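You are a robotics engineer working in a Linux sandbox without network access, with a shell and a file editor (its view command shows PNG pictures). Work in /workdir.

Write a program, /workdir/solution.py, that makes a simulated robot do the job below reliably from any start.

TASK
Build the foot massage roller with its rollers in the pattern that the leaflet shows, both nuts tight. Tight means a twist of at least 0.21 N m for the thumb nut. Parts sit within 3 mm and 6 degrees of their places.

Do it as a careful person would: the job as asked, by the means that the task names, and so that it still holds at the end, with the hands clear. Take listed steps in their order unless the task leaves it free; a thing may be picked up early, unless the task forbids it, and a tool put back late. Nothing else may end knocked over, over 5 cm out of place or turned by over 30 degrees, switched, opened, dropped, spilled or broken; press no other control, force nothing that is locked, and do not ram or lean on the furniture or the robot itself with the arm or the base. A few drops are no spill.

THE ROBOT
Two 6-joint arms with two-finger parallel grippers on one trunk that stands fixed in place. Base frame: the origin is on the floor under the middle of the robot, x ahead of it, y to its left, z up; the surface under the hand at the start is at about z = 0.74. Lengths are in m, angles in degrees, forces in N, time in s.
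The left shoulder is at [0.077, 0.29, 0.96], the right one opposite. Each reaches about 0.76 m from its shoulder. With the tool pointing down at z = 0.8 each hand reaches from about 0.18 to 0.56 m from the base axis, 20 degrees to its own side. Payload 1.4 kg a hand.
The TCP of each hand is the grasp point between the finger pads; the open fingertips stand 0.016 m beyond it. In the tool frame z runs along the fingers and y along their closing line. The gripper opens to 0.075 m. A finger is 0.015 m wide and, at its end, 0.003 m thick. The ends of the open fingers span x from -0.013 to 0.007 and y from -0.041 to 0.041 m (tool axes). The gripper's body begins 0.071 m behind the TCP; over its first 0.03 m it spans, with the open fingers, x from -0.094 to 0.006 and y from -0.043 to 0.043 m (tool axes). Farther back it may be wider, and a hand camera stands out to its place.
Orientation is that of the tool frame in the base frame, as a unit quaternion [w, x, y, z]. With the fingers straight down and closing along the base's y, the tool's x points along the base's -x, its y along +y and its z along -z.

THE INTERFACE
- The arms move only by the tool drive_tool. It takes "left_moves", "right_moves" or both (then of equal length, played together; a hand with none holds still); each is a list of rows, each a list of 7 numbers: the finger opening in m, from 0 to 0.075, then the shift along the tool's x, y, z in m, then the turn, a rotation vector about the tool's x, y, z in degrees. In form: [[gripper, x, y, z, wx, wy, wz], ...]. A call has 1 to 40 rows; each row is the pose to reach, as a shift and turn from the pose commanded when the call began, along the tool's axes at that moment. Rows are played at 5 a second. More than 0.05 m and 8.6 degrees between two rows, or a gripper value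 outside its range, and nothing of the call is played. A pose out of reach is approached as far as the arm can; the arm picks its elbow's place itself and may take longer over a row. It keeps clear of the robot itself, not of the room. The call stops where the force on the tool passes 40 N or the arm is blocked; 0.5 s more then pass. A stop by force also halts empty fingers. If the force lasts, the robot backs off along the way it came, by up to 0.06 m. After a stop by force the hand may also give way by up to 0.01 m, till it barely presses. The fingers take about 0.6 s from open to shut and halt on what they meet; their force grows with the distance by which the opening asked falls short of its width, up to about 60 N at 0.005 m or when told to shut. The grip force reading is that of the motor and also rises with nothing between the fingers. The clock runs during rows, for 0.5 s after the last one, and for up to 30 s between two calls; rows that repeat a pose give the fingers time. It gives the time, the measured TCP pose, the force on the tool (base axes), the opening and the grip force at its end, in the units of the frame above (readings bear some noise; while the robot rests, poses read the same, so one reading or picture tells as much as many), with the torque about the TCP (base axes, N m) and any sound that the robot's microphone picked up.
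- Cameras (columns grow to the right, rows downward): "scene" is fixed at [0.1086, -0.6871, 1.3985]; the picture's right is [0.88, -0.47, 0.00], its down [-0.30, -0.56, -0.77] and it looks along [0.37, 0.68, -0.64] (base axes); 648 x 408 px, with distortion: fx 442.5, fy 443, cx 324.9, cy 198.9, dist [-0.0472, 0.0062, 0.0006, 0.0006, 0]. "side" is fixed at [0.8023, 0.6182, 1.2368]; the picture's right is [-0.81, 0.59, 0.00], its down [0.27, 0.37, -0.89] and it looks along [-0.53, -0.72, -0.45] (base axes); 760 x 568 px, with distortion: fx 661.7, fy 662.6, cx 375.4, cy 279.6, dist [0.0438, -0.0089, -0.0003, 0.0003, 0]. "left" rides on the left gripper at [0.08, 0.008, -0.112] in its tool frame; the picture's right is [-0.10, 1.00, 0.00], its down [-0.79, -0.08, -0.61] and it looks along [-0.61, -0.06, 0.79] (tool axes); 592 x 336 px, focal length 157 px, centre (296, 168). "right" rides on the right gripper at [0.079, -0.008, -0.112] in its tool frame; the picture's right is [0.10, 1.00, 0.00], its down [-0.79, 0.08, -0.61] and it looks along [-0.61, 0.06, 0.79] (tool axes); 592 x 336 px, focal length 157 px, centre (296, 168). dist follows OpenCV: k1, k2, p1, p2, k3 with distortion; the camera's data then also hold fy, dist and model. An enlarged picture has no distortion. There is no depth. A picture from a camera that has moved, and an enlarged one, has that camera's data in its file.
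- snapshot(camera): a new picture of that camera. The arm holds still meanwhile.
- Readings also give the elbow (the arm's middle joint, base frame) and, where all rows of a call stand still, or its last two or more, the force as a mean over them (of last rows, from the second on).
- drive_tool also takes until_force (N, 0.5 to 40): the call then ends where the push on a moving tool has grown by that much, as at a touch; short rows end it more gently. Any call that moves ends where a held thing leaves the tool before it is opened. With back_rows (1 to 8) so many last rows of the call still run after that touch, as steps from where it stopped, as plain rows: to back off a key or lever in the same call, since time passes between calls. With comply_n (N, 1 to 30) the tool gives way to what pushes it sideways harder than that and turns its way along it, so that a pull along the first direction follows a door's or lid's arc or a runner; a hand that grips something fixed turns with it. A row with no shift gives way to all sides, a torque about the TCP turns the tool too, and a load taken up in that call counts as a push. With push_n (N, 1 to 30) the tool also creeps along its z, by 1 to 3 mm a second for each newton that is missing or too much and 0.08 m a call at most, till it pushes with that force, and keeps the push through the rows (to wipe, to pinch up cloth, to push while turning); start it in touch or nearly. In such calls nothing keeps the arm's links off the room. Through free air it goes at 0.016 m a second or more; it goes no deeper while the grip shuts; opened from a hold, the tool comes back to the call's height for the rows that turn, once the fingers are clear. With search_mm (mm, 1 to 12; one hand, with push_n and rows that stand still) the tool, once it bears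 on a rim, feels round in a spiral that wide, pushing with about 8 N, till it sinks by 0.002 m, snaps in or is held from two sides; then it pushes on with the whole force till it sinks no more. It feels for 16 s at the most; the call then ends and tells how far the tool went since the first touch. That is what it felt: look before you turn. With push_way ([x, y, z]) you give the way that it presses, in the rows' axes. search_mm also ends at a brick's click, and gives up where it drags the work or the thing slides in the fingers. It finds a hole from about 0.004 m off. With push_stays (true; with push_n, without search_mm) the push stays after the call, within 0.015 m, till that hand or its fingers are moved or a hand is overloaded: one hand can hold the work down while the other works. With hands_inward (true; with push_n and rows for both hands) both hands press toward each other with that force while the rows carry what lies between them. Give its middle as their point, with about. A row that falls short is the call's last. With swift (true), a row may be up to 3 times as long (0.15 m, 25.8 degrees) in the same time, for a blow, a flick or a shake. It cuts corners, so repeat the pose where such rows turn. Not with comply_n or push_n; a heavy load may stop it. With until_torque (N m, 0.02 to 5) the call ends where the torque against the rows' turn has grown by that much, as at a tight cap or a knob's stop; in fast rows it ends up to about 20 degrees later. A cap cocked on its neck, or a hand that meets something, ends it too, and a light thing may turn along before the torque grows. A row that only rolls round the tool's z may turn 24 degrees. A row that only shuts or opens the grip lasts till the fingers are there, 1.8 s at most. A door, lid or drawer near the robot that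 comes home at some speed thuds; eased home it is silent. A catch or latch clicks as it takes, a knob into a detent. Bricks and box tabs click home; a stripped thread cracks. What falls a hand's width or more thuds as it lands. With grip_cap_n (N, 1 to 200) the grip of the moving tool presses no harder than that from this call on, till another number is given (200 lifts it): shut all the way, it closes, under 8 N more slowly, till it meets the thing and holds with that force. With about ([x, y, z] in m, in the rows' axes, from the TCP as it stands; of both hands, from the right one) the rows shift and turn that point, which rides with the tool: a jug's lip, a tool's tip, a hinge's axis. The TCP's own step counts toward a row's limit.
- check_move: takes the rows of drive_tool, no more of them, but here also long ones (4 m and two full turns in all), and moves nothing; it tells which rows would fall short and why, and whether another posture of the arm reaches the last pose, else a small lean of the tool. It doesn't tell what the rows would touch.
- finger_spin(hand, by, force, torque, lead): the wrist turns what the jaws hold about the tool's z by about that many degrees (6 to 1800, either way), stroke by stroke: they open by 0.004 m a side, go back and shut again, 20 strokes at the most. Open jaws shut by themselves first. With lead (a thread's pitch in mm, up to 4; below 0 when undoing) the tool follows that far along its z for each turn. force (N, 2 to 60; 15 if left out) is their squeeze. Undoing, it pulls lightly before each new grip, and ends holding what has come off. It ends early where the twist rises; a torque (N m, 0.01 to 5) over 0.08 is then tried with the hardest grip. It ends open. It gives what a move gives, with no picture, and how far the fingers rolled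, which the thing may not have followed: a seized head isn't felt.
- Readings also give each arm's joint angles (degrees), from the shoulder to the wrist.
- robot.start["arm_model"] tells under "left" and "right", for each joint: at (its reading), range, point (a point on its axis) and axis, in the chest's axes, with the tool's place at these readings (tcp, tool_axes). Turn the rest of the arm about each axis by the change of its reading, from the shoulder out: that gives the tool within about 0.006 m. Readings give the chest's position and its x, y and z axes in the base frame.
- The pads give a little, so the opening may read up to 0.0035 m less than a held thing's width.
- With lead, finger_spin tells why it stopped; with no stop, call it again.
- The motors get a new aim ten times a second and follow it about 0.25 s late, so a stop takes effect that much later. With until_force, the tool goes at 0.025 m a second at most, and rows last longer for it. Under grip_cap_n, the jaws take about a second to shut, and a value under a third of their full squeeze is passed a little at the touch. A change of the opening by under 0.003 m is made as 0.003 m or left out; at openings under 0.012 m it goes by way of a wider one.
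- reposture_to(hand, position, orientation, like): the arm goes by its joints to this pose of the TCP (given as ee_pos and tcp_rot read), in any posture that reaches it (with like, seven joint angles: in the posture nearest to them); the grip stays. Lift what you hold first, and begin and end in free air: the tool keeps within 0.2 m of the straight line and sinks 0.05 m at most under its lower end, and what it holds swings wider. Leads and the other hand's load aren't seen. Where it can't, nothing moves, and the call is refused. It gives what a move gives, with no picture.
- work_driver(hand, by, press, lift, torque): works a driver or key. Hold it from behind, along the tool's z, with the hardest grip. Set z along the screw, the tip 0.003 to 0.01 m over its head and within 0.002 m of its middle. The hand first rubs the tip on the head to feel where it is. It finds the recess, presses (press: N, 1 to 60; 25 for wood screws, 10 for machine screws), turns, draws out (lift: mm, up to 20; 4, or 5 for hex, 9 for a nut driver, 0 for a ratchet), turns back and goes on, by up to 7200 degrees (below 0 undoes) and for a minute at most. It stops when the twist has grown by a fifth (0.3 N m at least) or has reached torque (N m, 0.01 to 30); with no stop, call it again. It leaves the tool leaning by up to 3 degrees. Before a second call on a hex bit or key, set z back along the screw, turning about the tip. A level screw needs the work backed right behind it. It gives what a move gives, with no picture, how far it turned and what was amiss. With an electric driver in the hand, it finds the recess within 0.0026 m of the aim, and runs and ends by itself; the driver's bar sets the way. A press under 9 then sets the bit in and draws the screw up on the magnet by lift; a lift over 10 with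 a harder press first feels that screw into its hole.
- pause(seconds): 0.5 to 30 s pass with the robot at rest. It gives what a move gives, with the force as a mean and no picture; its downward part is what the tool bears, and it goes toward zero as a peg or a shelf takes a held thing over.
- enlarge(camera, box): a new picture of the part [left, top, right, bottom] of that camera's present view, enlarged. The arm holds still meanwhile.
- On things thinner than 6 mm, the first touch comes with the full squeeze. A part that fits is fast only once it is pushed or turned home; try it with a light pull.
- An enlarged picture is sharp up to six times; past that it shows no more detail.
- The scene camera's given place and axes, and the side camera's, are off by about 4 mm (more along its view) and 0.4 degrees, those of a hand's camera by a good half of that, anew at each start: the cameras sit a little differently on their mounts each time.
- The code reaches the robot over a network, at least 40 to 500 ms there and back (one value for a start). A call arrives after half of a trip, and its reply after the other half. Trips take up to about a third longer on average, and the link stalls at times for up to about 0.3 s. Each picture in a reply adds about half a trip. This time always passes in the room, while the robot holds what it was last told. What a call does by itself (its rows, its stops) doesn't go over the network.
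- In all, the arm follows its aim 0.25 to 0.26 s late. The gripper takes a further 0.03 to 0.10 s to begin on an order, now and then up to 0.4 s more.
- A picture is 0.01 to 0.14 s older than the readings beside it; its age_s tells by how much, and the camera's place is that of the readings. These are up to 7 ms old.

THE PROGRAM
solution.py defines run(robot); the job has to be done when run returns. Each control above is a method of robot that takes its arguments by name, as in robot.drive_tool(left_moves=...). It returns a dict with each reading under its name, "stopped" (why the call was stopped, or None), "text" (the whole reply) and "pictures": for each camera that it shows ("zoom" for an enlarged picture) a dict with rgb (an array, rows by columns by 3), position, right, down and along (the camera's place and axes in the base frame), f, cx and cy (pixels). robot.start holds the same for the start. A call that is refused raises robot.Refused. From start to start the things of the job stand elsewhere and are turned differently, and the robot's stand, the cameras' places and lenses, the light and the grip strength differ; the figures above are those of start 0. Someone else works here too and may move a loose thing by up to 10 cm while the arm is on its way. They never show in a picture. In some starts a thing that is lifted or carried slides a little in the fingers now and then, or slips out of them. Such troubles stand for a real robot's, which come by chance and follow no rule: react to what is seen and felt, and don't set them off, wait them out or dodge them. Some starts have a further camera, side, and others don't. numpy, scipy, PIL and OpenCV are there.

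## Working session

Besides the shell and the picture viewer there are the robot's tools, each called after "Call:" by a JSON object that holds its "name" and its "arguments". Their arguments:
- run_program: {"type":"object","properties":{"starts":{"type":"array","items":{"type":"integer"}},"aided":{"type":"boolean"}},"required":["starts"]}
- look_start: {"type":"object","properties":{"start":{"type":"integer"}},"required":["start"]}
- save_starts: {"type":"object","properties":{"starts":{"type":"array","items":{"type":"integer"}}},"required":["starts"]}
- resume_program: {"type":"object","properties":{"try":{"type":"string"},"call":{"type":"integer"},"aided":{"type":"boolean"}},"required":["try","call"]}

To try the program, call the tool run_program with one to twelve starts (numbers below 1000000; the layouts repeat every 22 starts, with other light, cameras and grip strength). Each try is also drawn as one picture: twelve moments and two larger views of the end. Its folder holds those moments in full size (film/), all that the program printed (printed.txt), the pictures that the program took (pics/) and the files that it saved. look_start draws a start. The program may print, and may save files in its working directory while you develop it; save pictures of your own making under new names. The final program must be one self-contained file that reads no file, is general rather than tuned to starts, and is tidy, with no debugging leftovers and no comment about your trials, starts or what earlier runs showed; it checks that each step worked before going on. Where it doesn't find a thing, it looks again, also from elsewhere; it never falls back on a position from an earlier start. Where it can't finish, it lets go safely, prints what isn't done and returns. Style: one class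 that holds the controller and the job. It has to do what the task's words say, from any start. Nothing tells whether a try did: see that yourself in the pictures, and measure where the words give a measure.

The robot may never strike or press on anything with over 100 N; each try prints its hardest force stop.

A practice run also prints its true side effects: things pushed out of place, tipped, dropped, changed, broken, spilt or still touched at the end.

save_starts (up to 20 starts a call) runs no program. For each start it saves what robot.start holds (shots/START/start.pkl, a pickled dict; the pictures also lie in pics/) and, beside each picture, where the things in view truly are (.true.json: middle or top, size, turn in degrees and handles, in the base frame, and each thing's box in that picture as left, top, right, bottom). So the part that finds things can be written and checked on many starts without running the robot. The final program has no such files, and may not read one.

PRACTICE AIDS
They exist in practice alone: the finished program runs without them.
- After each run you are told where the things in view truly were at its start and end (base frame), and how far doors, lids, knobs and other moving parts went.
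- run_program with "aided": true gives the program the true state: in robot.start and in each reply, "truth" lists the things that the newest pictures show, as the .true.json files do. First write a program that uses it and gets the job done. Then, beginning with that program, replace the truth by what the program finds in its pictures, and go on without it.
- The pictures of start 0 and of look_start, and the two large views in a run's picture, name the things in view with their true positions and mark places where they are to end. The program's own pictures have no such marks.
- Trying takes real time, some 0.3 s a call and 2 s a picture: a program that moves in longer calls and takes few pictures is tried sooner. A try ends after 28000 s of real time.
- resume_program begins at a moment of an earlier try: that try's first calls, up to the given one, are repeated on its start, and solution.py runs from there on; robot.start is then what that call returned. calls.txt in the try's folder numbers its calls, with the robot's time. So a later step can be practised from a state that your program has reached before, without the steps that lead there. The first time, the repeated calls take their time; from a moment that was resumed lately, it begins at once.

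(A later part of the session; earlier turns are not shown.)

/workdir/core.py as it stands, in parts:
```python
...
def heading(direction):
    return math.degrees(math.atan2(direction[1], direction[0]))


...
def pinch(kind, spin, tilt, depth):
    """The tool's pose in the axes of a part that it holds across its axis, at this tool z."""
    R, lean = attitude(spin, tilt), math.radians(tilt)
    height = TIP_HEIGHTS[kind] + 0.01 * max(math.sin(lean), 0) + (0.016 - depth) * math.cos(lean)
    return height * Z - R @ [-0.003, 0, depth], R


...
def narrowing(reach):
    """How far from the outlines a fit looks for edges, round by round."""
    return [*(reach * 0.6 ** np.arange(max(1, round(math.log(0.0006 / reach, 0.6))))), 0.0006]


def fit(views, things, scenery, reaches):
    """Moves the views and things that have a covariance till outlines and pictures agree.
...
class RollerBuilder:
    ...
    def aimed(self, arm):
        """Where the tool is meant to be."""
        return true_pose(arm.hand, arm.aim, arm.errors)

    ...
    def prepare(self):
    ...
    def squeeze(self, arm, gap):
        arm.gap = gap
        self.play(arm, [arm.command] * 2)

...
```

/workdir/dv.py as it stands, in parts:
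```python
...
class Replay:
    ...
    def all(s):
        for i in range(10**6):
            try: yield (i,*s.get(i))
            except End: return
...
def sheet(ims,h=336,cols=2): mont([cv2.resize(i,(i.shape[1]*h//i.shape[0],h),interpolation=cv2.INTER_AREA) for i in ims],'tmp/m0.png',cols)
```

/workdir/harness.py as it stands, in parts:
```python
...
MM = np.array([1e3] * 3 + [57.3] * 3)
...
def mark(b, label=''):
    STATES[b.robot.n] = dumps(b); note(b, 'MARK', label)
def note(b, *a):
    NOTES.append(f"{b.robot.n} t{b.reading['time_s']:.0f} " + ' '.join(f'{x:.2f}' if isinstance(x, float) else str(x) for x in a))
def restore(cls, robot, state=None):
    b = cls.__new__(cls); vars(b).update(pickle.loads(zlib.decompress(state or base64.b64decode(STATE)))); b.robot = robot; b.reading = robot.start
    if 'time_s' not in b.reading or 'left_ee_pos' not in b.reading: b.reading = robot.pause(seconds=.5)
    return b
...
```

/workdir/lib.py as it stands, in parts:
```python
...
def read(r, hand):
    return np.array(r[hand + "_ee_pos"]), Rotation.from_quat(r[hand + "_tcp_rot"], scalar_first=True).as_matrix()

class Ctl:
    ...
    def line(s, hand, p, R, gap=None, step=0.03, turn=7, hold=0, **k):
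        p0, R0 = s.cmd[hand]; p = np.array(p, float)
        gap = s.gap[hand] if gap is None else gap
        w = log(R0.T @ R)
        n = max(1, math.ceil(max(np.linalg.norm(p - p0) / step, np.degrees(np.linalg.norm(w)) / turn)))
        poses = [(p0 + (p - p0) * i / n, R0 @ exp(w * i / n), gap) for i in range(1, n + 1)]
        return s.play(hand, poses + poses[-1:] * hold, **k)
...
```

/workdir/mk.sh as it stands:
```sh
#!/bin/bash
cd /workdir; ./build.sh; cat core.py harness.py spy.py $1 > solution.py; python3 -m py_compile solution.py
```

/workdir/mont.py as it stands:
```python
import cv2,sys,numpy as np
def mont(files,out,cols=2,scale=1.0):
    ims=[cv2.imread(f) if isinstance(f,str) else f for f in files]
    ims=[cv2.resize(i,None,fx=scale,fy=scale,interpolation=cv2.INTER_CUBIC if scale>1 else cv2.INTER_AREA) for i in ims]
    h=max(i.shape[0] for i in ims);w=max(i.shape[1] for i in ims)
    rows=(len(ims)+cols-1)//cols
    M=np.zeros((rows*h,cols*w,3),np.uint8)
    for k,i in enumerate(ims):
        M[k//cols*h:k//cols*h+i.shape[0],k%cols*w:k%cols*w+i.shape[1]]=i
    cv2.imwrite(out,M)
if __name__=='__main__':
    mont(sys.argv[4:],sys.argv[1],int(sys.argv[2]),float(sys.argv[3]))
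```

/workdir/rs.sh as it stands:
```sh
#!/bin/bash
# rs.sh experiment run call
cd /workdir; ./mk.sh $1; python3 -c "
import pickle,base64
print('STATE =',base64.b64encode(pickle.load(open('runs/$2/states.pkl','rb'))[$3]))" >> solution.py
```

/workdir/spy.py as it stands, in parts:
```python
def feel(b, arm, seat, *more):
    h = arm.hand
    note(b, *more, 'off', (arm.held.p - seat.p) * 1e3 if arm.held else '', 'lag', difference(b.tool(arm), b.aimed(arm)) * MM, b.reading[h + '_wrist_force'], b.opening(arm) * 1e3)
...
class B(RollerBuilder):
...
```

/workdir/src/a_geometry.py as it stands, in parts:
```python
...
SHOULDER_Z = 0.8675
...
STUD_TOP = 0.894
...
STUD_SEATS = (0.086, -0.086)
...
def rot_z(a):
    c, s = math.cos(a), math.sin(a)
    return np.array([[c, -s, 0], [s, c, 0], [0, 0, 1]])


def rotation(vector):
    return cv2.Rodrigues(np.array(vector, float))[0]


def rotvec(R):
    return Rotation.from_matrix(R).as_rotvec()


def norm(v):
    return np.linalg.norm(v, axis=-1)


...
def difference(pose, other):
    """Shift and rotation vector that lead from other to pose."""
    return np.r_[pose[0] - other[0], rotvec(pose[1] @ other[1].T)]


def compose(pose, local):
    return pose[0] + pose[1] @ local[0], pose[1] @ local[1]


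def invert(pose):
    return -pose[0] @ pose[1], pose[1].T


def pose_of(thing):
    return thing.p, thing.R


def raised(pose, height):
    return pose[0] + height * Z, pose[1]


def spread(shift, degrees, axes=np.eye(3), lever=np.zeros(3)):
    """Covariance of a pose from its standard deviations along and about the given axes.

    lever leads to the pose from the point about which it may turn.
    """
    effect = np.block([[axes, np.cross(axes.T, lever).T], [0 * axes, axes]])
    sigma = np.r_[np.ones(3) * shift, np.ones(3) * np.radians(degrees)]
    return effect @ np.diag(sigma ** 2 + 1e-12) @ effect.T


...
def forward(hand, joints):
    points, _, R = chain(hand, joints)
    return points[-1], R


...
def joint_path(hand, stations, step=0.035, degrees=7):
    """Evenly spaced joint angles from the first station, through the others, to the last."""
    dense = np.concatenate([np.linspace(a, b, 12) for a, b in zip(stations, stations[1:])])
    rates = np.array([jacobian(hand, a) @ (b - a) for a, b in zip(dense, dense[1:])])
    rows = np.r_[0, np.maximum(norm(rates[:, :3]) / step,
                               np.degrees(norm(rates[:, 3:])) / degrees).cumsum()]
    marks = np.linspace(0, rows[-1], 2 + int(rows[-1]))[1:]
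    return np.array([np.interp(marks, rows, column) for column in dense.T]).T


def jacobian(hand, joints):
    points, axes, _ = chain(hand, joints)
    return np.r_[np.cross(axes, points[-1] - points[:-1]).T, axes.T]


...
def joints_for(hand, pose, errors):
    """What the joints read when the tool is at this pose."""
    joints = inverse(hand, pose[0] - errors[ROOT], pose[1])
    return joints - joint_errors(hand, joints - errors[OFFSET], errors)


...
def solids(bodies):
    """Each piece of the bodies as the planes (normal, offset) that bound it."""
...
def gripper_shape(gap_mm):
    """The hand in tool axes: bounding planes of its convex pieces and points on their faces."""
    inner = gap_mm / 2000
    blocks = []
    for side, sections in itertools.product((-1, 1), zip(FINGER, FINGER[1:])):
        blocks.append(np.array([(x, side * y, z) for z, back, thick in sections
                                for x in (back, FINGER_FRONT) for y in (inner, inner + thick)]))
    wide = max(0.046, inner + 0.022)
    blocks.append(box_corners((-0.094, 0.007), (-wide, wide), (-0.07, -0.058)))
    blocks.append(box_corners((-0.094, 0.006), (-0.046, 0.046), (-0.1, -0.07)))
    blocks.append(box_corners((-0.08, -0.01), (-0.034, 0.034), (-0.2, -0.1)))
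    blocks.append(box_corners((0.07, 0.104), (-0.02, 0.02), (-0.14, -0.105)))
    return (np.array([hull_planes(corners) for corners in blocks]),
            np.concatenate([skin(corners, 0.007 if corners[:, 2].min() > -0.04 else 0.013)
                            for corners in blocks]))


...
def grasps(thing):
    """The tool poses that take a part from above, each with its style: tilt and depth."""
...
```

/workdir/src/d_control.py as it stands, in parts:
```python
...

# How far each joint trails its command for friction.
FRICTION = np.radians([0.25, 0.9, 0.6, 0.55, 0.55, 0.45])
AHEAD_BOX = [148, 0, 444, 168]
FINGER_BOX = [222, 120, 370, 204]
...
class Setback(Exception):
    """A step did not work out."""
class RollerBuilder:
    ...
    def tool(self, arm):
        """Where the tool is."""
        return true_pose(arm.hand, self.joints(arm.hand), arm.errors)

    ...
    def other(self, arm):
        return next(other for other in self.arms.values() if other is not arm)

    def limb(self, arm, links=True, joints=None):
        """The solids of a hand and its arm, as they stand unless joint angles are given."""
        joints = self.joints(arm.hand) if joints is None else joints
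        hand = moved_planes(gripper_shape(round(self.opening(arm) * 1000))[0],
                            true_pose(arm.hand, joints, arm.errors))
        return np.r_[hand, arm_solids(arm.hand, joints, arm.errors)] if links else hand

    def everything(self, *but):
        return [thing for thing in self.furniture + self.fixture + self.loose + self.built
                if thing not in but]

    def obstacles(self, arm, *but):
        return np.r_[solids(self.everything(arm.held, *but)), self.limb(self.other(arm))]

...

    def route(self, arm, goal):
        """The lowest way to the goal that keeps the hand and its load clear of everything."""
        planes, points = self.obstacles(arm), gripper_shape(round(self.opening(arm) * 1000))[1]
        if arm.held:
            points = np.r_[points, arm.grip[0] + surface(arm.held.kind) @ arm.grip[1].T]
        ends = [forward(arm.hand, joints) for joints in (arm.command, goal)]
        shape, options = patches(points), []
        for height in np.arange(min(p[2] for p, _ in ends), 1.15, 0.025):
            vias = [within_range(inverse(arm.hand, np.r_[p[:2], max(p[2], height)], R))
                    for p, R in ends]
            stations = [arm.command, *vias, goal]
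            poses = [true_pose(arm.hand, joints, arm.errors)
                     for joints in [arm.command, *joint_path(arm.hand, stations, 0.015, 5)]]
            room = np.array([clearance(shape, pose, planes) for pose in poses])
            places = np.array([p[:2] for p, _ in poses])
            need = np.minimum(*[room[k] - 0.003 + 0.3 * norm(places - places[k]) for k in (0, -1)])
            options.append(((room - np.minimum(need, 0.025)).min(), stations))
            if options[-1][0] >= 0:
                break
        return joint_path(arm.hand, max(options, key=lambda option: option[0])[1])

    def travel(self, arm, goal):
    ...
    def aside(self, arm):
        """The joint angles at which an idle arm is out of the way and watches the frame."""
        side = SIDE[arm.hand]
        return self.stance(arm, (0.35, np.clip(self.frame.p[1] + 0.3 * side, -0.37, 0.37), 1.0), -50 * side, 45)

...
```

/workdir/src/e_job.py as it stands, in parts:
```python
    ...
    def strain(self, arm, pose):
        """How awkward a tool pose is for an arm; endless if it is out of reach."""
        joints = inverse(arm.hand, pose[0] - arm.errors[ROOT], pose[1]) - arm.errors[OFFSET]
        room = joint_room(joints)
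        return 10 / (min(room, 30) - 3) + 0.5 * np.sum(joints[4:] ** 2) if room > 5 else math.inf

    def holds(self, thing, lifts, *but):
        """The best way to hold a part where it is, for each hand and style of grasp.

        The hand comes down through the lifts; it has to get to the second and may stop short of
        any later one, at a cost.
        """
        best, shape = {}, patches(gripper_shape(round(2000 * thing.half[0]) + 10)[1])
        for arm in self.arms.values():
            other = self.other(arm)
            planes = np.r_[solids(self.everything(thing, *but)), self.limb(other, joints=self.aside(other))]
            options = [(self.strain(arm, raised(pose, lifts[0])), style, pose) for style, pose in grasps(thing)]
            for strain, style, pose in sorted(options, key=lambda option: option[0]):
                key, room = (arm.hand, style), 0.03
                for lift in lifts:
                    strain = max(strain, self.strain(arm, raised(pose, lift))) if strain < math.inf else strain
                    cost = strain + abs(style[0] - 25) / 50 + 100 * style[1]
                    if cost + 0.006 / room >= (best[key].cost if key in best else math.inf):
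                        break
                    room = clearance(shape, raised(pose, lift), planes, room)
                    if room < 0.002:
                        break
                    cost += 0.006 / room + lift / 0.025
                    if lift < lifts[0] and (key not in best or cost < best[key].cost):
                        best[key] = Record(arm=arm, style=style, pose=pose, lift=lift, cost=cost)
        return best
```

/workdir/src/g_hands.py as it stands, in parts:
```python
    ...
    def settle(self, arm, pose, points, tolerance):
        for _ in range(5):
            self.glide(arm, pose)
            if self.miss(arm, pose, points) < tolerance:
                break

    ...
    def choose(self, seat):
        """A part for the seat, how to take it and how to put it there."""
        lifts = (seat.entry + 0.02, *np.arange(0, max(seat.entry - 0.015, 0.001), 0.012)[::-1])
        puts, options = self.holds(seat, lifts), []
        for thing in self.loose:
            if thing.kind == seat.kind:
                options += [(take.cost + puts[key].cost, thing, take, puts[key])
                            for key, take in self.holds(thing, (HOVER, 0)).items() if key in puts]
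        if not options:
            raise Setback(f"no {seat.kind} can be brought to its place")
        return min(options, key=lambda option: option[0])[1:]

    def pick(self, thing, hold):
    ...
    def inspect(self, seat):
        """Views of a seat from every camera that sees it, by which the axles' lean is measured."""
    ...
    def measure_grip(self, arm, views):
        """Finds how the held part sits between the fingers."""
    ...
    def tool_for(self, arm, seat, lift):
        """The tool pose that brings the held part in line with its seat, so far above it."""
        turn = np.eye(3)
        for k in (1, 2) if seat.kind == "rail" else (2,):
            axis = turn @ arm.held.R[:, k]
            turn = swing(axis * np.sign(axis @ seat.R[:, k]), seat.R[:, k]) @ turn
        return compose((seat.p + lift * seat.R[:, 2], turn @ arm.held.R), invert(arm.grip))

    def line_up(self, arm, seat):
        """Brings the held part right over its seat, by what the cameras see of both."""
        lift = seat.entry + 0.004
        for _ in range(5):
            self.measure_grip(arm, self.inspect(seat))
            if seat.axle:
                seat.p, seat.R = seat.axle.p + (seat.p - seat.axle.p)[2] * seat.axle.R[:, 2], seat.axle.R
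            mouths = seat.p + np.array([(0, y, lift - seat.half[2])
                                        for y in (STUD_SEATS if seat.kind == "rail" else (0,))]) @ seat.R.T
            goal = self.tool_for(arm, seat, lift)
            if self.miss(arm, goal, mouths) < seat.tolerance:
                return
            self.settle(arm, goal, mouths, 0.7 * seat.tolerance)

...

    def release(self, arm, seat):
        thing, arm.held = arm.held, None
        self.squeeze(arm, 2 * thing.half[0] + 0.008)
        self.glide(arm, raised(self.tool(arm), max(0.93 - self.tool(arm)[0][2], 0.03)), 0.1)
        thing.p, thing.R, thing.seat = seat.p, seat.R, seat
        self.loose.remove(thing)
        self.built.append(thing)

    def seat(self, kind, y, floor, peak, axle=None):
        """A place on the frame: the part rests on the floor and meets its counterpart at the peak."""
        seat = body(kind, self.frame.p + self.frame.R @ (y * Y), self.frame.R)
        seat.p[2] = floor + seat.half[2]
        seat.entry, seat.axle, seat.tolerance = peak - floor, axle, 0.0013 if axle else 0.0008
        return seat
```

```bash
cd /workdir && cat > tmp/ed.py <<'E'
import sys
def sub(f,a,b):
    s=open('/workdir/src/'+f).read()
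    assert s.count(a)==1,(f,s.count(a),a[:60])
    open('/workdir/src/'+f,'w').write(s.replace(a,b))
def between(f,a,z,b):
    s=open('/workdir/src/'+f).read();i=s.index(a);j=s.index(z,i) if z else len(s)
    open('/workdir/src/'+f,'w').write(s[:i]+b+s[j:])
E
cat > tmp/e1.py <<'E'
from ed import *
sub('a_geometry.py','corners[:, 2].min() > -0.04','corners[:, 2].max() > -0.06')
sub('a_geometry.py','''def spread(''','''def orbited(pose, centre, degrees):
    """A pose after a turn about the upright axis through the centre."""
    turn = rot_z(math.radians(degrees))
    return centre + turn @ (pose[0] - centre), turn @ pose[1]


def spread(''')
sub('d_control.py','''# How far each joint trails its command for friction.
FRICTION = np.radians([0.25, 0.9, 0.6, 0.55, 0.55, 0.45])
''','''# How far each joint trails its command for friction, and its torque per radian of lag.
FRICTION = np.radians([0.25, 0.9, 0.6, 0.55, 0.55, 0.45])
STIFFNESS = np.array([80, 80, 80, 10, 10, 10])
''')
between('d_control.py','    def obstacles(','    def route(','''    def obstacles(self, arm, *but, others_joints=None):
        """The solids that a hand has to avoid, with a wide berth for the other arm."""
        return np.r_[solids(self.everything(arm.held, *but)),
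                     self.limb(self.other(arm), joints=others_joints) - [0, 0, 0, 0.04]]

    # ------------------------------------------------------------------------ moving

    def play(self, arm, path, **options):
        """Commands one set of joint angles after another; tells why it stopped, if it did."""
        path = [joints for ends in zip([arm.command, *path], path)
                for joints in joint_path(arm.hand, ends, 0.045, 8.2)]
        for first in range(0, len(path), 40):
            chunk = path[first:first + 40]
            back = invert(forward(arm.hand, arm.command))
            moves = [compose(back, forward(arm.hand, joints)) for joints in chunk]
            rows = [np.r_[arm.gap, p, np.degrees(rotvec(R))].tolist() for p, R in moves]
            self.reading = self.robot.drive_tool(**{arm.hand + "_moves": rows}, **options)
            if arm.held:
                arm.held.p, arm.held.R = compose(self.tool(arm), arm.grip)
            if self.reading["stopped"]:
                arm.command = arm.aim = self.joints(arm.hand)
                return self.reading["stopped"]
            arm.command = chunk[-1]
        return None

    def follow(self, arm, poses, effort=0.0, **options):
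        """Takes the tool through the poses, each joint's command leading by its friction."""
        path = np.array([joints_for(arm.hand, pose, arm.errors) for pose in (*poses, poses[-1])])
        leads = [np.zeros(6)]
        for change in np.diff([self.joints(arm.hand), *path], axis=0):
            leads.append(np.clip(leads[-1] + change / 0.0015, -1, 1))
        arm.aim, arm.lead = path[-1], leads[-1]
        return self.play(arm, path + arm.friction * leads[1:] + effort, **options)

    def glide(self, arm, pose, speed=0.05, free=True):
        """Moves in a straight line. Through free air, that also teaches how far the joints trail."""
        p, R = self.tool(arm)
        way = difference(pose, (p, R))
        shares = np.linspace(0, 1, 2 + int(max(norm(way[:3]) / (0.2 * speed), norm(way[3:]) / 0.1)))
        stopped = self.follow(arm, [(p + s * way[:3], rotation(s * way[3:]) @ R) for s in shares[1:]])
        if stopped:
            raise Setback(f"the {arm.hand} hand was stopped: {stopped}")
        if free:
            short = (arm.aim - self.joints(arm.hand)) * (np.abs(arm.lead) == 1)
            arm.command = arm.command - 0.3 * np.clip(short, -0.005, 0.005)
            arm.friction = np.clip(arm.friction + 0.1 * short * arm.lead, 0.4 * FRICTION, 1.3 * FRICTION)

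    def effort(self, arm, point, force):
        """How far the joints' commands have to lead to exert a force at a point."""
        wrench = np.r_[force, np.cross(point - self.tool(arm)[0], force)]
        return jacobian(arm.hand, self.joints(arm.hand)).T @ wrench / STIFFNESS

''')
sub('a_geometry.py','''    rows = np.r_[0, np.maximum(norm(rates[:, :3]) / step,
                               np.degrees(norm(rates[:, 3:])) / degrees).cumsum()]''','''    rows = np.r_[0, np.maximum(norm(rates[:, :3]) / step + 1e-9,
                               np.degrees(norm(rates[:, 3:])) / degrees).cumsum()]''')
sub('e_job.py','''            other = self.other(arm)
            planes = np.r_[solids(self.everything(thing, *but)), self.limb(other, joints=self.aside(other))]
            options = [(self.strain(arm, raised(pose, lifts[0])), style, pose) for style, pose in grasps(thing)]
''','''            planes = self.obstacles(arm, thing, others_joints=self.aside(self.other(arm)))
            options = [(max(self.strain(arm, raised(orbited(pose, thing.p, degrees), lifts[0]))
                            for degrees in {0, turn}), style, pose) for style, pose in grasps(thing)]
''')
sub('e_job.py','lifts, *but):','lifts, turn=0):')
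sub('g_hands.py','self.holds(seat, lifts), []','self.holds(seat, lifts, -110 * (seat.kind == "nut")), []')
between('g_hands.py','    def line_up(','    def release(','''    def height(self, arm, seat):
        return (arm.held.p - seat.p) @ seat.R[:, 2]

    def line_up(self, arm, seat):
        """Brings the held part right over its seat, by what the cameras see of both."""
        lift = seat.entry + 0.004
        for _ in range(4):
            self.measure_grip(arm, self.inspect(seat))
            if seat.axle:
                seat.p, seat.R = seat.axle.p + (seat.p - seat.axle.p)[2] * seat.axle.R[:, 2], seat.axle.R
            mouths = seat.p + np.array([(0, y, lift - seat.half[2])
                                        for y in (STUD_SEATS if seat.kind == "rail" else (0,))]) @ seat.R.T
            goal = self.tool_for(arm, seat, lift)
            miss = self.miss(arm, goal, mouths)
            if miss > seat.tolerance:
                self.settle(arm, goal, mouths, seat.tolerance)
            if miss < 0.004:
                return

    def lower(self, arm, seat, lift):
        """Lowers the held part along its seat's axis; tells if it got that far.

        A blocked arm pushes aslant, so a part that catches is eased in by a plumb push.
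        """
        p, R = self.tool(arm)
        self.glide(arm, (p + (lift - self.height(arm, seat)) * seat.R[:, 2], R), 0.025, free=False)
        if self.height(arm, seat) > lift + 0.0035:
            push = self.joints(arm.hand) + self.effort(arm, arm.held.p - seat.half[2] * Z, -5 * Z)
            self.play(arm, [push] * 3 + [arm.command] * 2)
        return self.height(arm, seat) < lift + 0.0035

    def insert(self, hold, seat):
        arm = hold.arm
        self.travel(arm, joints_for(arm.hand, raised(hold.pose, seat.entry + 0.015), arm.errors))
        stops = [*np.arange(seat.entry - 0.009, hold.lift, -0.025), hold.lift]
        for _ in range(6):
            self.line_up(arm, seat)
            if all(self.lower(arm, seat, lift) for lift in stops) or self.height(arm, seat) < seat.entry - 0.014:
                return
            self.glide(arm, self.tool_for(arm, seat, seat.entry + 0.006))
        raise Setback(f"the {seat.kind} does not go into its place")

''')
sub('g_hands.py','0.0013 if axle else 0.0008','0.0015 if axle else 0.0012')
E
cd tmp && python3 e1.py && cd .. && cat > x6.py <<'E'

def mount(b, seat):
    mark(b)
    thing, take, put = b.choose(seat); b.pick(thing, take); mark(b, 'held'); b.insert(put, seat); b.release(put.arm, seat)
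    V = b.inspect(seat); thing.cov = spread(.001, .5); fit(V, [thing], b.everything(), narrowing(.002))
    note(b, 'left', difference(pose_of(thing), pose_of(seat)) * MM, thing.seen, thing.support)
    return thing
def main(robot):
    b = B(robot); b.prepare(); note(b, len(b.loose), b.frame.p * 1e3, list(b.stands))
    mount(b, b.seat('rail', 0, SHOULDER_Z, STUD_TOP))
    mark(b)
    seat = b.seat('nut', STUD_SEATS[0], .8835, STUD_TOP)
    thing, take, put = b.choose(seat); b.pick(thing, take); arm = put.arm
    b.travel(arm, joints_for(arm.hand, raised(put.pose, seat.entry + 0.015), arm.errors))
    b.line_up(arm, seat); mark(b, 'over')
    b.lower(arm, seat, .002); b.measure_grip(arm, b.inspect(seat)); feel(b, arm, seat); mark(b, 'on')
E
./mk.sh x6.py
```

```text
(no output)
```

Call:
{"name": "run_program", "arguments": {"starts": [0,17,18], "aided": true}}

```text
start 0: the program ran to its end; ended at 165 s after 111 calls; force stops 0; side effects: foot roller nut1 is still touched; picture: runs/019_start0/film.png
truly, at the start (base frame, m): roller axle middle [0.53, -0.22, 0.814], turned -90.0 degrees; roller axle middle [0.53, -0.268, 0.814], turned -90.0 degrees; roller axle middle [0.53, -0.316, 0.814], turned -90.0 degrees; roller axle middle [0.53, -0.364, 0.814], turned -90.0 degrees; ribbed roller middle [0.478, 0.2, 0.768], turned 120.0 degrees; fluted roller middle [0.299, 0.296, 0.754], turned -176.0 degrees; fluted roller middle [0.333, -0.257, 0.768], turned 62.0 degrees; ribbed roller middle [0.522, 0.054, 0.768], turned -93.0 degrees; knobbly roller middle [0.344, 0.223, 0.768], turned -3.0 degrees; knobbly roller middle [0.392, 0.073, 0.768], turned 34.0 degrees; knobbly roller middle [0.386, -0.361, 0.768], turned 177.0 degrees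; knobbly roller middle [0.591, 0.201, 0.754], turned -93.0 degrees; ribbed roller middle [0.34, 0.158, 0.768], turned -90.0 degrees; fluted roller middle [0.503, 0.247, 0.768], turned -5.0 degrees; fluted roller middle [0.45, -0.236, 0.768], turned -90.0 degrees; ribbed roller middle [0.522, 0.102, 0.768], turned -12.0 degrees
truly, at the end (base frame, m): roller axle middle [0.53, -0.22, 0.814], turned -90.0 degrees; roller axle middle [0.53, -0.268, 0.814], turned -90.0 degrees; roller axle middle [0.53, -0.316, 0.814], turned -90.0 degrees; roller axle middle [0.53, -0.364, 0.814], turned -90.0 degrees; ribbed roller middle [0.478, 0.2, 0.768], turned 120.0 degrees; fluted roller middle [0.299, 0.296, 0.754], turned -176.0 degrees; fluted roller middle [0.333, -0.257, 0.768], turned 62.0 degrees; ribbed roller middle [0.522, 0.054, 0.768], turned -93.0 degrees; knobbly roller middle [0.344, 0.223, 0.768], turned -3.0 degrees; knobbly roller middle [0.392, 0.073, 0.768], turned 34.0 degrees; knobbly roller middle [0.386, -0.361, 0.768], turned 177.0 degrees; knobbly roller middle [0.591, 0.201, 0.754], turned -93.0 degrees; ribbed roller middle [0.34, 0.158, 0.768], turned -90.0 degrees; fluted roller middle [0.503, 0.247, 0.768], turned -5.0 degrees; fluted roller middle [0.45, -0.236, 0.768], turned -90.0 degrees; ribbed roller middle [0.522, 0.102, 0.768], turned -12.0 degrees
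calls 111 real 244 cpu 48

start 17: the program ran to its end; ended at 108 s after 56 calls; force stops 0; side effects: none; picture: runs/019_start17/film.png
truly, at the start (base frame, m): roller axle middle [0.48, -0.27, 0.814], turned -90.0 degrees; roller axle middle [0.48, -0.318, 0.814], turned -90.0 degrees; roller axle middle [0.48, -0.366, 0.814], turned -90.0 degrees; roller axle middle [0.48, -0.414, 0.814], turned -90.0 degrees; ribbed roller middle [0.221, -0.072, 0.754], turned -89.0 degrees; fluted roller middle [0.22, 0.115, 0.754], turned 96.0 degrees; fluted roller middle [0.417, -0.286, 0.768], turned 132.0 degrees; ribbed roller middle [0.459, 0.178, 0.768], turned 136.0 degrees; knobbly roller middle [0.292, 0.131, 0.768], turned 140.0 degrees; knobbly roller middle [0.299, 0.19, 0.768], turned -137.0 degrees; knobbly roller middle [0.266, -0.331, 0.768], turned 114.0 degrees; knobbly roller middle [0.415, 0.024, 0.768], turned 4.0 degrees; ribbed roller middle [0.501, 0.105, 0.768], turned 57.0 degrees; fluted roller middle [0.496, -0.011, 0.768], turned -164.0 degrees; fluted roller middle [0.347, -0.313, 0.768], turned 177.0 degrees; ribbed roller middle [0.219, -0.006, 0.754], turned 88.0 degrees
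truly, at the end (base frame, m): roller axle middle [0.48, -0.27, 0.814], turned -90.0 degrees; roller axle middle [0.48, -0.318, 0.814], turned -90.0 degrees; roller axle middle [0.48, -0.366, 0.814], turned -90.0 degrees; roller axle middle [0.48, -0.414, 0.814], turned -90.0 degrees; ribbed roller middle [0.221, -0.072, 0.754], turned -89.0 degrees; fluted roller middle [0.22, 0.115, 0.754], turned 96.0 degrees; fluted roller middle [0.417, -0.286, 0.768], turned 132.0 degrees; ribbed roller middle [0.459, 0.178, 0.768], turned 136.0 degrees; knobbly roller middle [0.292, 0.131, 0.768], turned 140.0 degrees; knobbly roller middle [0.299, 0.19, 0.768], turned -137.0 degrees; knobbly roller middle [0.266, -0.331, 0.768], turned 114.0 degrees; knobbly roller middle [0.415, 0.024, 0.768], turned 4.0 degrees; ribbed roller middle [0.501, 0.105, 0.768], turned 57.0 degrees; fluted roller middle [0.496, -0.011, 0.768], turned -164.0 degrees; fluted roller middle [0.347, -0.313, 0.768], turned 177.0 degrees; ribbed roller middle [0.219, -0.006, 0.754], turned 88.0 degrees
Setback('the rail is no longer where it was')
calls 56 real 143 cpu 46

start 18: the program ran to its end; ended at 69 s after 53 calls; force stops 0; side effects: none; picture: runs/019_start18/film.png
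truly, at the start (base frame, m): roller axle middle [0.63, -0.12, 0.814], turned -90.0 degrees; roller axle middle [0.63, -0.168, 0.814], turned -90.0 degrees; roller axle middle [0.63, -0.216, 0.814], turned -90.0 degrees; roller axle middle [0.63, -0.264, 0.814], turned -90.0 degrees; ribbed roller middle [0.367, 0.3, 0.754], turned 90.0 degrees; fluted roller middle [0.572, 0.303, 0.768], turned -75.0 degrees; fluted roller middle [0.555, -0.139, 0.768], turned -17.0 degrees; ribbed roller middle [0.354, 0.179, 0.754], turned -89.0 degrees; knobbly roller middle [0.393, 0.392, 0.754], turned -176.0 degrees; knobbly roller middle [0.471, 0.185, 0.768], turned -9.0 degrees; knobbly roller middle [0.521, -0.247, 0.768], turned 121.0 degrees; knobbly roller middle [0.468, 0.338, 0.768], turned 61.0 degrees; ribbed roller middle [0.454, 0.274, 0.768], turned -33.0 degrees; fluted roller middle [0.608, -0.083, 0.768], turned -149.0 degrees; fluted roller middle [0.408, -0.151, 0.768], turned 84.0 degrees; ribbed roller middle [0.622, 0.345, 0.768], turned -5.0 degrees
truly, at the end (base frame, m): roller axle middle [0.63, -0.12, 0.814], turned -90.0 degrees; roller axle middle [0.63, -0.168, 0.814], turned -90.0 degrees; roller axle middle [0.63, -0.216, 0.814], turned -90.0 degrees; roller axle middle [0.63, -0.264, 0.814], turned -90.0 degrees; ribbed roller middle [0.367, 0.3, 0.754], turned 90.0 degrees; fluted roller middle [0.572, 0.303, 0.768], turned -75.0 degrees; fluted roller middle [0.555, -0.139, 0.768], turned -17.0 degrees; ribbed roller middle [0.354, 0.179, 0.754], turned -89.0 degrees; knobbly roller middle [0.393, 0.392, 0.754], turned -176.0 degrees; knobbly roller middle [0.471, 0.185, 0.768], turned -9.0 degrees; knobbly roller middle [0.521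, -0.247, 0.768], turned 121.0 degrees; knobbly roller middle [0.468, 0.338, 0.768], turned 61.0 degrees; ribbed roller middle [0.454, 0.274, 0.768], turned -33.0 degrees; fluted roller middle [0.608, -0.083, 0.768], turned -149.0 degrees; fluted roller middle [0.408, -0.151, 0.768], turned 84.0 degrees; ribbed roller middle [0.622, 0.345, 0.768], turned -5.0 degrees
Setback('no rail can be brought to its place')
calls 53 real 117 cpu 44
```

```bash
cd /workdir && for s in 0 17 18; do echo == $s; cat runs/019_start$s/notes.txt | cut -c1-170; done
```

```text
== 0
62 t78 19 [452. -69. 770.] ['scene', 'side']
62 t78 MARK 
62 t78 choose rail [-0.11 -0.01 -0.01] right (20, 0.008) 3.16 2.23 0.00 90
67 t117  settle 10.48 1 0.35
69 t120 pick 0.91 43.30
69 t120 MARK held
74 t123  seen ['le', 'ri', 'sc', 'si'] [-0.95  1.98  0.08  0.02  0.46 -0.16] 494 0.82
75 t127  settle 5.41 1 0.95
79 t127  seen ['le', 'ri', 'sc', 'si'] [-0.09 -0.18 -0.23 -0.02 -0.03 -0.03] 505 0.87
80 t131  lower 17.50 True off [-1.05  0.08 16.46] lag [-0.14  0.65 -1.03 -0.07  0.15  0.02] [-0.1, 0.5, -0.2] 43.30
81 t133  lower 0.00 True off [-0.89  0.66  0.23] lag [ 0.15  0.58  0.22  0.07 -0.14  0.03] [1.3, -0.2, 1.5] 43.30
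87 t136 left [-0.4  -0.12  0.24 -0.01  0.08  0.02] 537 0.88
87 t136 MARK 
87 t136 choose nut [-0.06 -0.17 -0.01] right (30, 0.008) 2.91 3.94 0.00 90
93 t147  settle 10.49 2 0.60
95 t151 pick 0.86 28.70
100 t155  seen ['le', 'ri', 'sc', 'si'] [ 1.5  -2.14 -0.71 -0.55 -1.59 -0.06] 136 0.82
101 t158  settle 9.30 1 0.84
105 t158  seen ['le', 'ri', 'sc', 'si'] [ 0.18 -0.3   0.01  0.41  0.17 -0.04] 138 0.83
105 t158 MARK over
107 t164  lower 2.00 False off [1.73 0.28 7.85] lag [ 2.27  0.61  5.84  0.16 -0.64  0.  ] [-1.2, -1.8, 5.2] 28.60
111 t164  seen ['le', 'ri', 'sc', 'si'] [ 0.03  0.17  0.31 -0.23 -0.28 -0.  ] 137 0.82
111 t164 off [1.76 0.44 8.16] lag [ 2.27  0.61  5.84  0.16 -0.64  0.  ] [-1.2, -1.8, 5.2] 28.60
111 t164 MARK on
== 17
53 t72 19 [ 401. -120.  770.] ['scene', 'side']
53 t72 MARK 
53 t72 choose rail [-0.11 -0.01 -0.01] left (40, 0.008) 3.18 2.05 0.00 -89
56 t107 pick 0.12 54.00
Traceback (most recent call last):
  File "solution.py", line 1451, in run
    try: main(r)
         ~~~~^^^
  File "solution.py", line 1486, in main
    mount(b, b.seat('rail', 0, SHOULDER_Z, STUD_TOP))
    ~~~~~^^^^^^^^^^^^^^^^^^^^^^^^^^^^^^^^^^^^^^^^^^^^
  File "solution.py", line 1480, in mount
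    thing, take, put = b.choose(seat); b.pick(thing, take); mark(b, 'held'); b.insert(put, seat); b.release(put.arm, seat)
                                       ~~~~~~^^^^^^^^^^^^^
  File "solution.py", line 1468, in pick
    try: super().pick(thing, hold)
         ~~~~~~~~~~~~^^^^^^^^^^^^^
  File "solution.py", line 1310, in pick
    raise Setback(f"the {thing.kind} is no longer where it was")
<run_path>.Setback: the rail is no longer where it was

== 18
53 t68 19 [548.  24. 770.] ['scene', 'side']
53 t68 MARK 
Traceback (most recent call last):
  File "solution.py", line 1451, in run
    try: main(r)
         ~~~~^^^
  File "solution.py", line 1486, in main
    mount(b, b.seat('rail', 0, SHOULDER_Z, STUD_TOP))
    ~~~~~^^^^^^^^^^^^^^^^^^^^^^^^^^^^^^^^^^^^^^^^^^^^
  File "solution.py", line 1480, in mount
    thing, take, put = b.choose(seat); b.pick(thing, take); mark(b, 'held'); b.insert(put, seat); b.release(put.arm, seat)
                       ~~~~~~~~^^^^^^
  File "solution.py", line 1464, in choose
    r = thing, take, put = super().choose(seat)
                           ~~~~~~~~~~~~~~^^^^^^
  File "solution.py", line 1297, in choose
    raise Setback(f"no {seat.kind} can be brought to its place")
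<run_path>.Setback: no rail can be brought to its place
```

View /workdir/runs/019_start17/film.png

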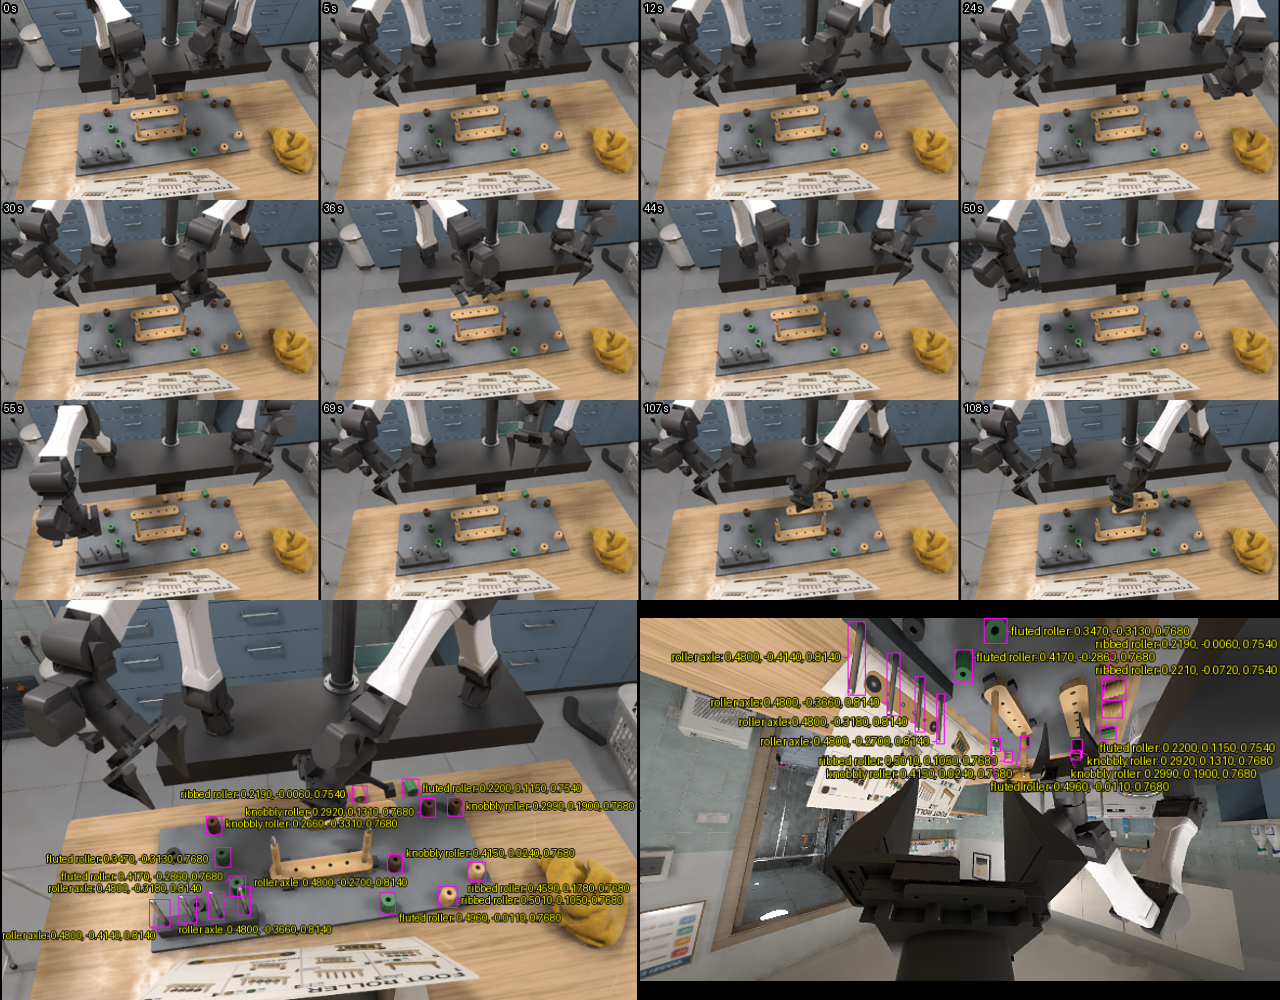

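```bash
cd /workdir && cat > tmp/last.py <<'E'
from dv import *
import os
run,n=sys.argv[1],int(sys.argv[2]);upto=int(sys.argv[3]) if len(sys.argv)>3 else 10**9
R=Replay(run);ims=[]
for i,nm,k,r in R.all():
    if i>upto: break
    if nm=='enlarge': ims.append((i,r['pictures']['zoom']['rgb']))
print([i for i,_ in ims[-n:]])
sheet([cv2.imdecode(p,1)[...,::-1].copy() for _,p in ims[-n:]],300,2 if n<=4 else 3)
E
./py tmp/last.py 019_start0 4
```

```text
[108, 109, 110, 111]
```

View /workdir/tmp/m0.png

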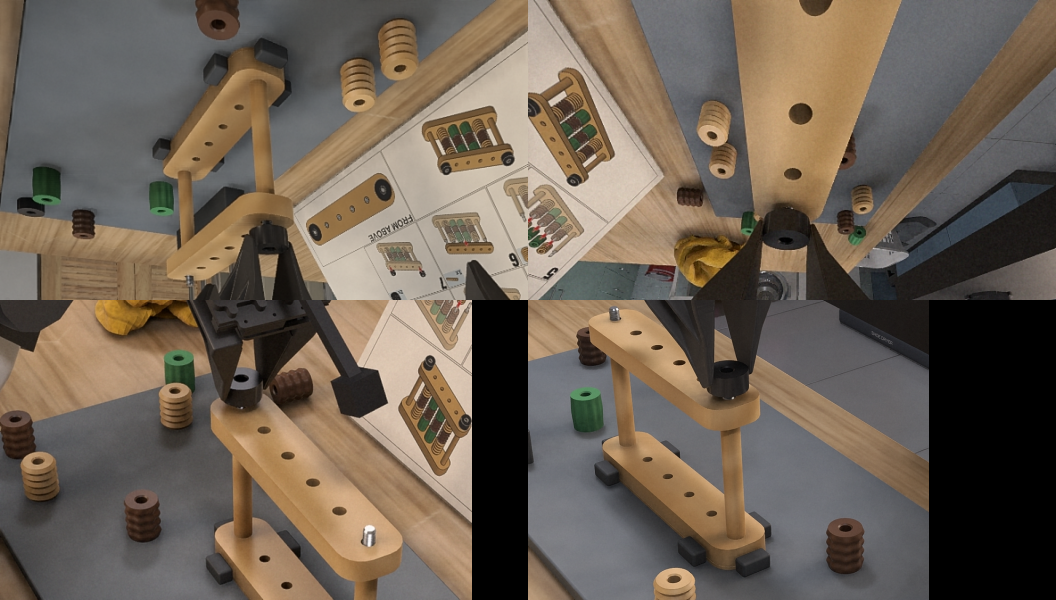

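```bash
cd /workdir && cat > x7.py <<'E'

def wr(b, arm): return np.r_[b.reading[arm.hand + '_wrist_force'], b.reading[arm.hand + '_wrist_torque']], 'lag', difference(b.tool(arm), b.aimed(arm)) * MM
def see(b, nut, seat):
    V = b.inspect(seat); nut.cov = spread(.001, 1.5 * np.array([1, 1, 0])); fit(V, [nut], b.everything(), narrowing(.002))
    note(b, 'NUT', (nut.p - seat.p) * 1e3, nut.R[:2, 2] * 57.3, nut.seen, nut.support)
def main(robot):
    b = restore(B, robot); arm = b.arms['right']; nut = arm.held
    seat = b.seat('nut', STUD_SEATS[0], .8835, STUD_TOP)
    P = b.tool_for(arm, seat, b.height(arm, seat))
    for k in range(4):
        s = b.follow(arm, [orbited(P, seat.p, -30 * k - a) for a in (6, 12, 18, 24, 30)], b.effort(arm, nut.p, -3 * Z)); note(b, k, s, *wr(b, arm))
    arm.held = None
    at = lambda yaw: compose((np.r_[seat.p[:2], nut.p[2] + .001], np.eye(3)), pinch('nut', yaw, 30, .008))
    for n in range(8):
        b.squeeze(arm, .044); see(b, nut, seat)
        b.follow(arm, [at(y) for y in range(-30, 91, 8)]); b.squeeze(arm, 0)
        s = b.follow(arm, [at(y) for y in range(82, -31, -8)], until_torque=.2); note(b, n, s, *wr(b, arm))
    b.squeeze(arm, .044); see(b, nut, seat); mark(b)
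E
./rs.sh x7.py 019_start0 111
```

```text
(no output)
```

Call:
{"name": "resume_program", "arguments": {"try": "019_start0", "call": 111, "aided": true}}

```text
start 0: the program ran to its end; ended at 296 s after 73 calls; force stops 0; side effects: none; picture: runs/020_start0/film.png
truly, at the start (base frame, m): roller axle middle [0.53, -0.22, 0.814], turned -90.0 degrees; roller axle middle [0.53, -0.268, 0.814], turned -90.0 degrees; roller axle middle [0.53, -0.316, 0.814], turned -90.0 degrees; roller axle middle [0.53, -0.364, 0.814], turned -90.0 degrees; ribbed roller middle [0.478, 0.2, 0.768], turned 120.0 degrees; fluted roller middle [0.299, 0.296, 0.754], turned -176.0 degrees; fluted roller middle [0.333, -0.257, 0.768], turned 62.0 degrees; ribbed roller middle [0.522, 0.054, 0.768], turned -93.0 degrees; knobbly roller middle [0.344, 0.223, 0.768], turned -3.0 degrees; knobbly roller middle [0.392, 0.073, 0.768], turned 34.0 degrees; knobbly roller middle [0.386, -0.361, 0.768], turned 177.0 degrees; knobbly roller middle [0.591, 0.201, 0.754], turned -93.0 degrees; ribbed roller middle [0.34, 0.158, 0.768], turned -90.0 degrees; fluted roller middle [0.503, 0.247, 0.768], turned -5.0 degrees; fluted roller middle [0.45, -0.236, 0.768], turned -90.0 degrees; ribbed roller middle [0.522, 0.102, 0.768], turned -12.0 degrees
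truly, at the end (base frame, m): roller axle middle [0.53, -0.22, 0.814], turned -90.0 degrees; roller axle middle [0.53, -0.268, 0.814], turned -90.0 degrees; roller axle middle [0.53, -0.316, 0.814], turned -90.0 degrees; roller axle middle [0.53, -0.364, 0.814], turned -90.0 degrees; ribbed roller middle [0.478, 0.2, 0.768], turned 120.0 degrees; fluted roller middle [0.299, 0.296, 0.754], turned -176.0 degrees; fluted roller middle [0.333, -0.257, 0.768], turned 62.0 degrees; ribbed roller middle [0.522, 0.054, 0.768], turned -93.0 degrees; knobbly roller middle [0.344, 0.223, 0.768], turned -3.0 degrees; knobbly roller middle [0.392, 0.073, 0.768], turned 34.0 degrees; knobbly roller middle [0.386, -0.361, 0.768], turned 177.0 degrees; knobbly roller middle [0.591, 0.201, 0.754], turned -93.0 degrees; ribbed roller middle [0.34, 0.158, 0.768], turned -90.0 degrees; fluted roller middle [0.503, 0.247, 0.768], turned -5.0 degrees; fluted roller middle [0.45, -0.236, 0.768], turned -90.0 degrees; ribbed roller middle [0.522, 0.102, 0.768], turned -12.0 degrees
calls 73 real 391 cpu 4
```

```bash
cd /workdir && cat runs/020_start0/notes.txt | cut -c1-260
```

```text
1 t167 0 None [ 3.5   1.5   4.1   0.01 -0.03  0.08] lag [ 1.14  0.36  0.66 -0.35 -0.82  0.01]
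2 t169 1 None [ 0.2  -0.5   1.7  -0.17 -0.15  0.12] lag [ 0.58 -0.29  0.12 -0.79 -0.72  0.57]
3 t171 2 None [-1.4  -1.8   2.   -0.42 -0.01  0.1 ] lag [ 0.61 -0.8   0.32 -1.09 -0.63  0.96]
4 t173 3 None [-1.6  -0.8   3.5  -0.34  0.08  0.11] lag [-0.4  -0.22  0.63 -0.75 -0.13  1.04]
9 t174 NUT [0.19 0.32 7.86] [0.74 0.55] 103 0.87
12 t187 0 None [-7.2  -8.7  -0.3  -0.05  0.05  0.05] lag [ 0.78  0.53  0.9  -0.39 -0.47  0.43]
17 t189 NUT [0.61 0.25 7.45] [ 1.35 -0.01] 115 0.85
20 t201 1 None [-3.   -4.9   0.2  -0.08  0.    0.06] lag [ 0.92  0.1   1.85 -0.44 -0.33  0.65]
25 t203 NUT [0.59 0.29 7.14] [1.54 0.06] 116 0.87
28 t216 2 None [-5.3  -7.9  -0.2  -0.11  0.05  0.09] lag [ 0.5  -0.23  2.15 -0.48 -0.64  0.58]
33 t218 NUT [0.71 0.44 6.65] [ 1.07 -0.29] 116 0.82
36 t233 3 None [-3.8  -5.   -0.2  -0.09  0.    0.07] lag [ 0.34  0.51  1.89 -0.35 -0.44  0.45]
41 t235 NUT [0.65 0.43 6.26] [ 1.37 -0.31] 115 0.86
44 t248 4 None [-3.7  -3.9   0.3  -0.1   0.05  0.02] lag [ 0.37  0.18  1.56 -0.38 -0.56  0.6 ]
49 t249 NUT [0.6  0.3  5.95] [ 1.59 -0.71] 114 0.87
52 t263 5 None [-3.2  -5.3   0.7  -0.08  0.    0.06] lag [ 0.66 -0.46  2.32 -0.49 -0.3   0.66]
57 t265 NUT [0.8  0.54 5.52] [ 1.62 -0.9 ] 115 0.83
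60 t277 6 None [-3.4  -5.1   0.8  -0.14  0.08  0.06] lag [ 0.06 -0.31  2.31 -0.14 -0.25  0.63]
65 t279 NUT [0.58 0.51 4.93] [ 1.37 -1.26] 116 0.84
68 t292 7 None [-3.3  -5.5   0.6  -0.13  0.08  0.05] lag [ 0.15 -0.26  2.63 -0.29 -0.3   0.91]
73 t294 NUT [0.67 0.53 4.55] [ 1.35 -1.22] 116 0.86
73 t294 MARK 
```

```bash
cd /workdir && sed -n 128,134p runs/020_start0/calls.txt; cat > x8.py <<'E'

def wr(b, arm): return np.r_[b.reading[arm.hand + '_wrist_torque']], 'lag', difference(b.tool(arm), b.aimed(arm)) * MM, [l for l in b.reading['text'].split('\n') if not l.startswith(('left', 'right', 'chest', 'time'))]
def see(b, nut, seat):
    V = b.inspect(seat); nut.cov = spread(.001, 1.5 * np.array([1, 1, 0])); fit(V, [nut], b.everything(), narrowing(.002))
    note(b, 'NUT', (nut.p - seat.p) * 1e3, nut.R[:2, 2] * 57.3, nut.seen, nut.support)
def main(robot):
    b = restore(B, robot); arm = b.arms['right']; nut = max([t for t in b.loose if t.kind == 'nut'], key=lambda t: t.p[2])
    seat = b.seat('nut', STUD_SEATS[0], .8835, STUD_TOP)
    at = lambda yaw: compose((np.r_[seat.p[:2], nut.p[2] + .001], np.eye(3)), pinch('nut', yaw, 30, .008))
    for n in range(14):
        b.follow(arm, [at(y) for y in range(-30, 91, 8)]); b.squeeze(arm, 0)
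        if nut.p[2] - seat.p[2] < .0012: mark(b)
        s = b.follow(arm, [at(y) for y in range(82, -31, -8)], until_torque=.2); note(b, n, s, *wr(b, arm))
        if s: break
        b.squeeze(arm, .044)
        if n > 6: see(b, nut, seat)
        else: nut.p = nut.p - .0004 * Z
    P = b.tool(arm); note(b, 'yaw', heading(P[1][:, 1]) - 90); mark(b)
    for a in range(2, 30, 2):
        s = b.follow(arm, [orbited(P, seat.p, -a)]); note(b, a, s, *wr(b, arm))
        if b.reading['right_wrist_torque'][2] > .9: break
    b.squeeze(arm, .044); see(b, nut, seat); mark(b)
E
./rs.sh x8.py 020_start0 73; tail -1 runs/020_start0/calls.txt
```

```text
128 190.5 s enlarge
129 195.1 s drive_tool
130 196.4 s drive_tool
131 201.4 s drive_tool
132 203.2 s drive_tool
133 203.4 s enlarge
134 203.8 s enlarge
184 295.6 s enlarge
```

Call:
{"name": "resume_program", "arguments": {"try": "020_start0", "call": 184, "aided": true}}

```text
start 0: the program ran to its end; ended at 442 s after 66 calls; force stops 0; side effects: none; picture: runs/021_start0/film.png
truly, at the start (base frame, m): roller axle middle [0.53, -0.22, 0.814], turned -90.0 degrees; roller axle middle [0.53, -0.268, 0.814], turned -90.0 degrees; roller axle middle [0.53, -0.316, 0.814], turned -90.0 degrees; roller axle middle [0.53, -0.364, 0.814], turned -90.0 degrees; ribbed roller middle [0.478, 0.2, 0.768], turned 120.0 degrees; fluted roller middle [0.299, 0.296, 0.754], turned -176.0 degrees; fluted roller middle [0.333, -0.257, 0.768], turned 62.0 degrees; ribbed roller middle [0.522, 0.054, 0.768], turned -93.0 degrees; knobbly roller middle [0.344, 0.223, 0.768], turned -3.0 degrees; knobbly roller middle [0.392, 0.073, 0.768], turned 34.0 degrees; knobbly roller middle [0.386, -0.361, 0.768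], turned 177.0 degrees; knobbly roller middle [0.591, 0.201, 0.754], turned -93.0 degrees; ribbed roller middle [0.34, 0.158, 0.768], turned -90.0 degrees; fluted roller middle [0.503, 0.247, 0.768], turned -5.0 degrees; fluted roller middle [0.45, -0.236, 0.768], turned -90.0 degrees; ribbed roller middle [0.522, 0.102, 0.768], turned -12.0 degrees
truly, at the end (base frame, m): roller axle middle [0.53, -0.22, 0.814], turned -90.0 degrees; roller axle middle [0.53, -0.268, 0.814], turned -90.0 degrees; roller axle middle [0.53, -0.316, 0.814], turned -90.0 degrees; roller axle middle [0.53, -0.364, 0.814], turned -90.0 degrees; ribbed roller middle [0.478, 0.2, 0.768], turned 120.0 degrees; fluted roller middle [0.299, 0.296, 0.754], turned -176.0 degrees; fluted roller middle [0.333, -0.257, 0.768], turned 62.0 degrees; ribbed roller middle [0.522, 0.054, 0.768], turned -93.0 degrees; knobbly roller middle [0.344, 0.223, 0.768], turned -3.0 degrees; knobbly roller middle [0.392, 0.073, 0.768], turned 34.0 degrees; knobbly roller middle [0.386, -0.361, 0.768], turned 177.0 degrees; knobbly roller middle [0.591, 0.201, 0.754], turned -93.0 degrees; ribbed roller middle [0.34, 0.158, 0.768], turned -90.0 degrees; fluted roller middle [0.503, 0.247, 0.768], turned -5.0 degrees; fluted roller middle [0.45, -0.236, 0.768], turned -90.0 degrees; ribbed roller middle [0.522, 0.102, 0.768], turned -12.0 degrees
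calls 66 real 545 cpu 3
```

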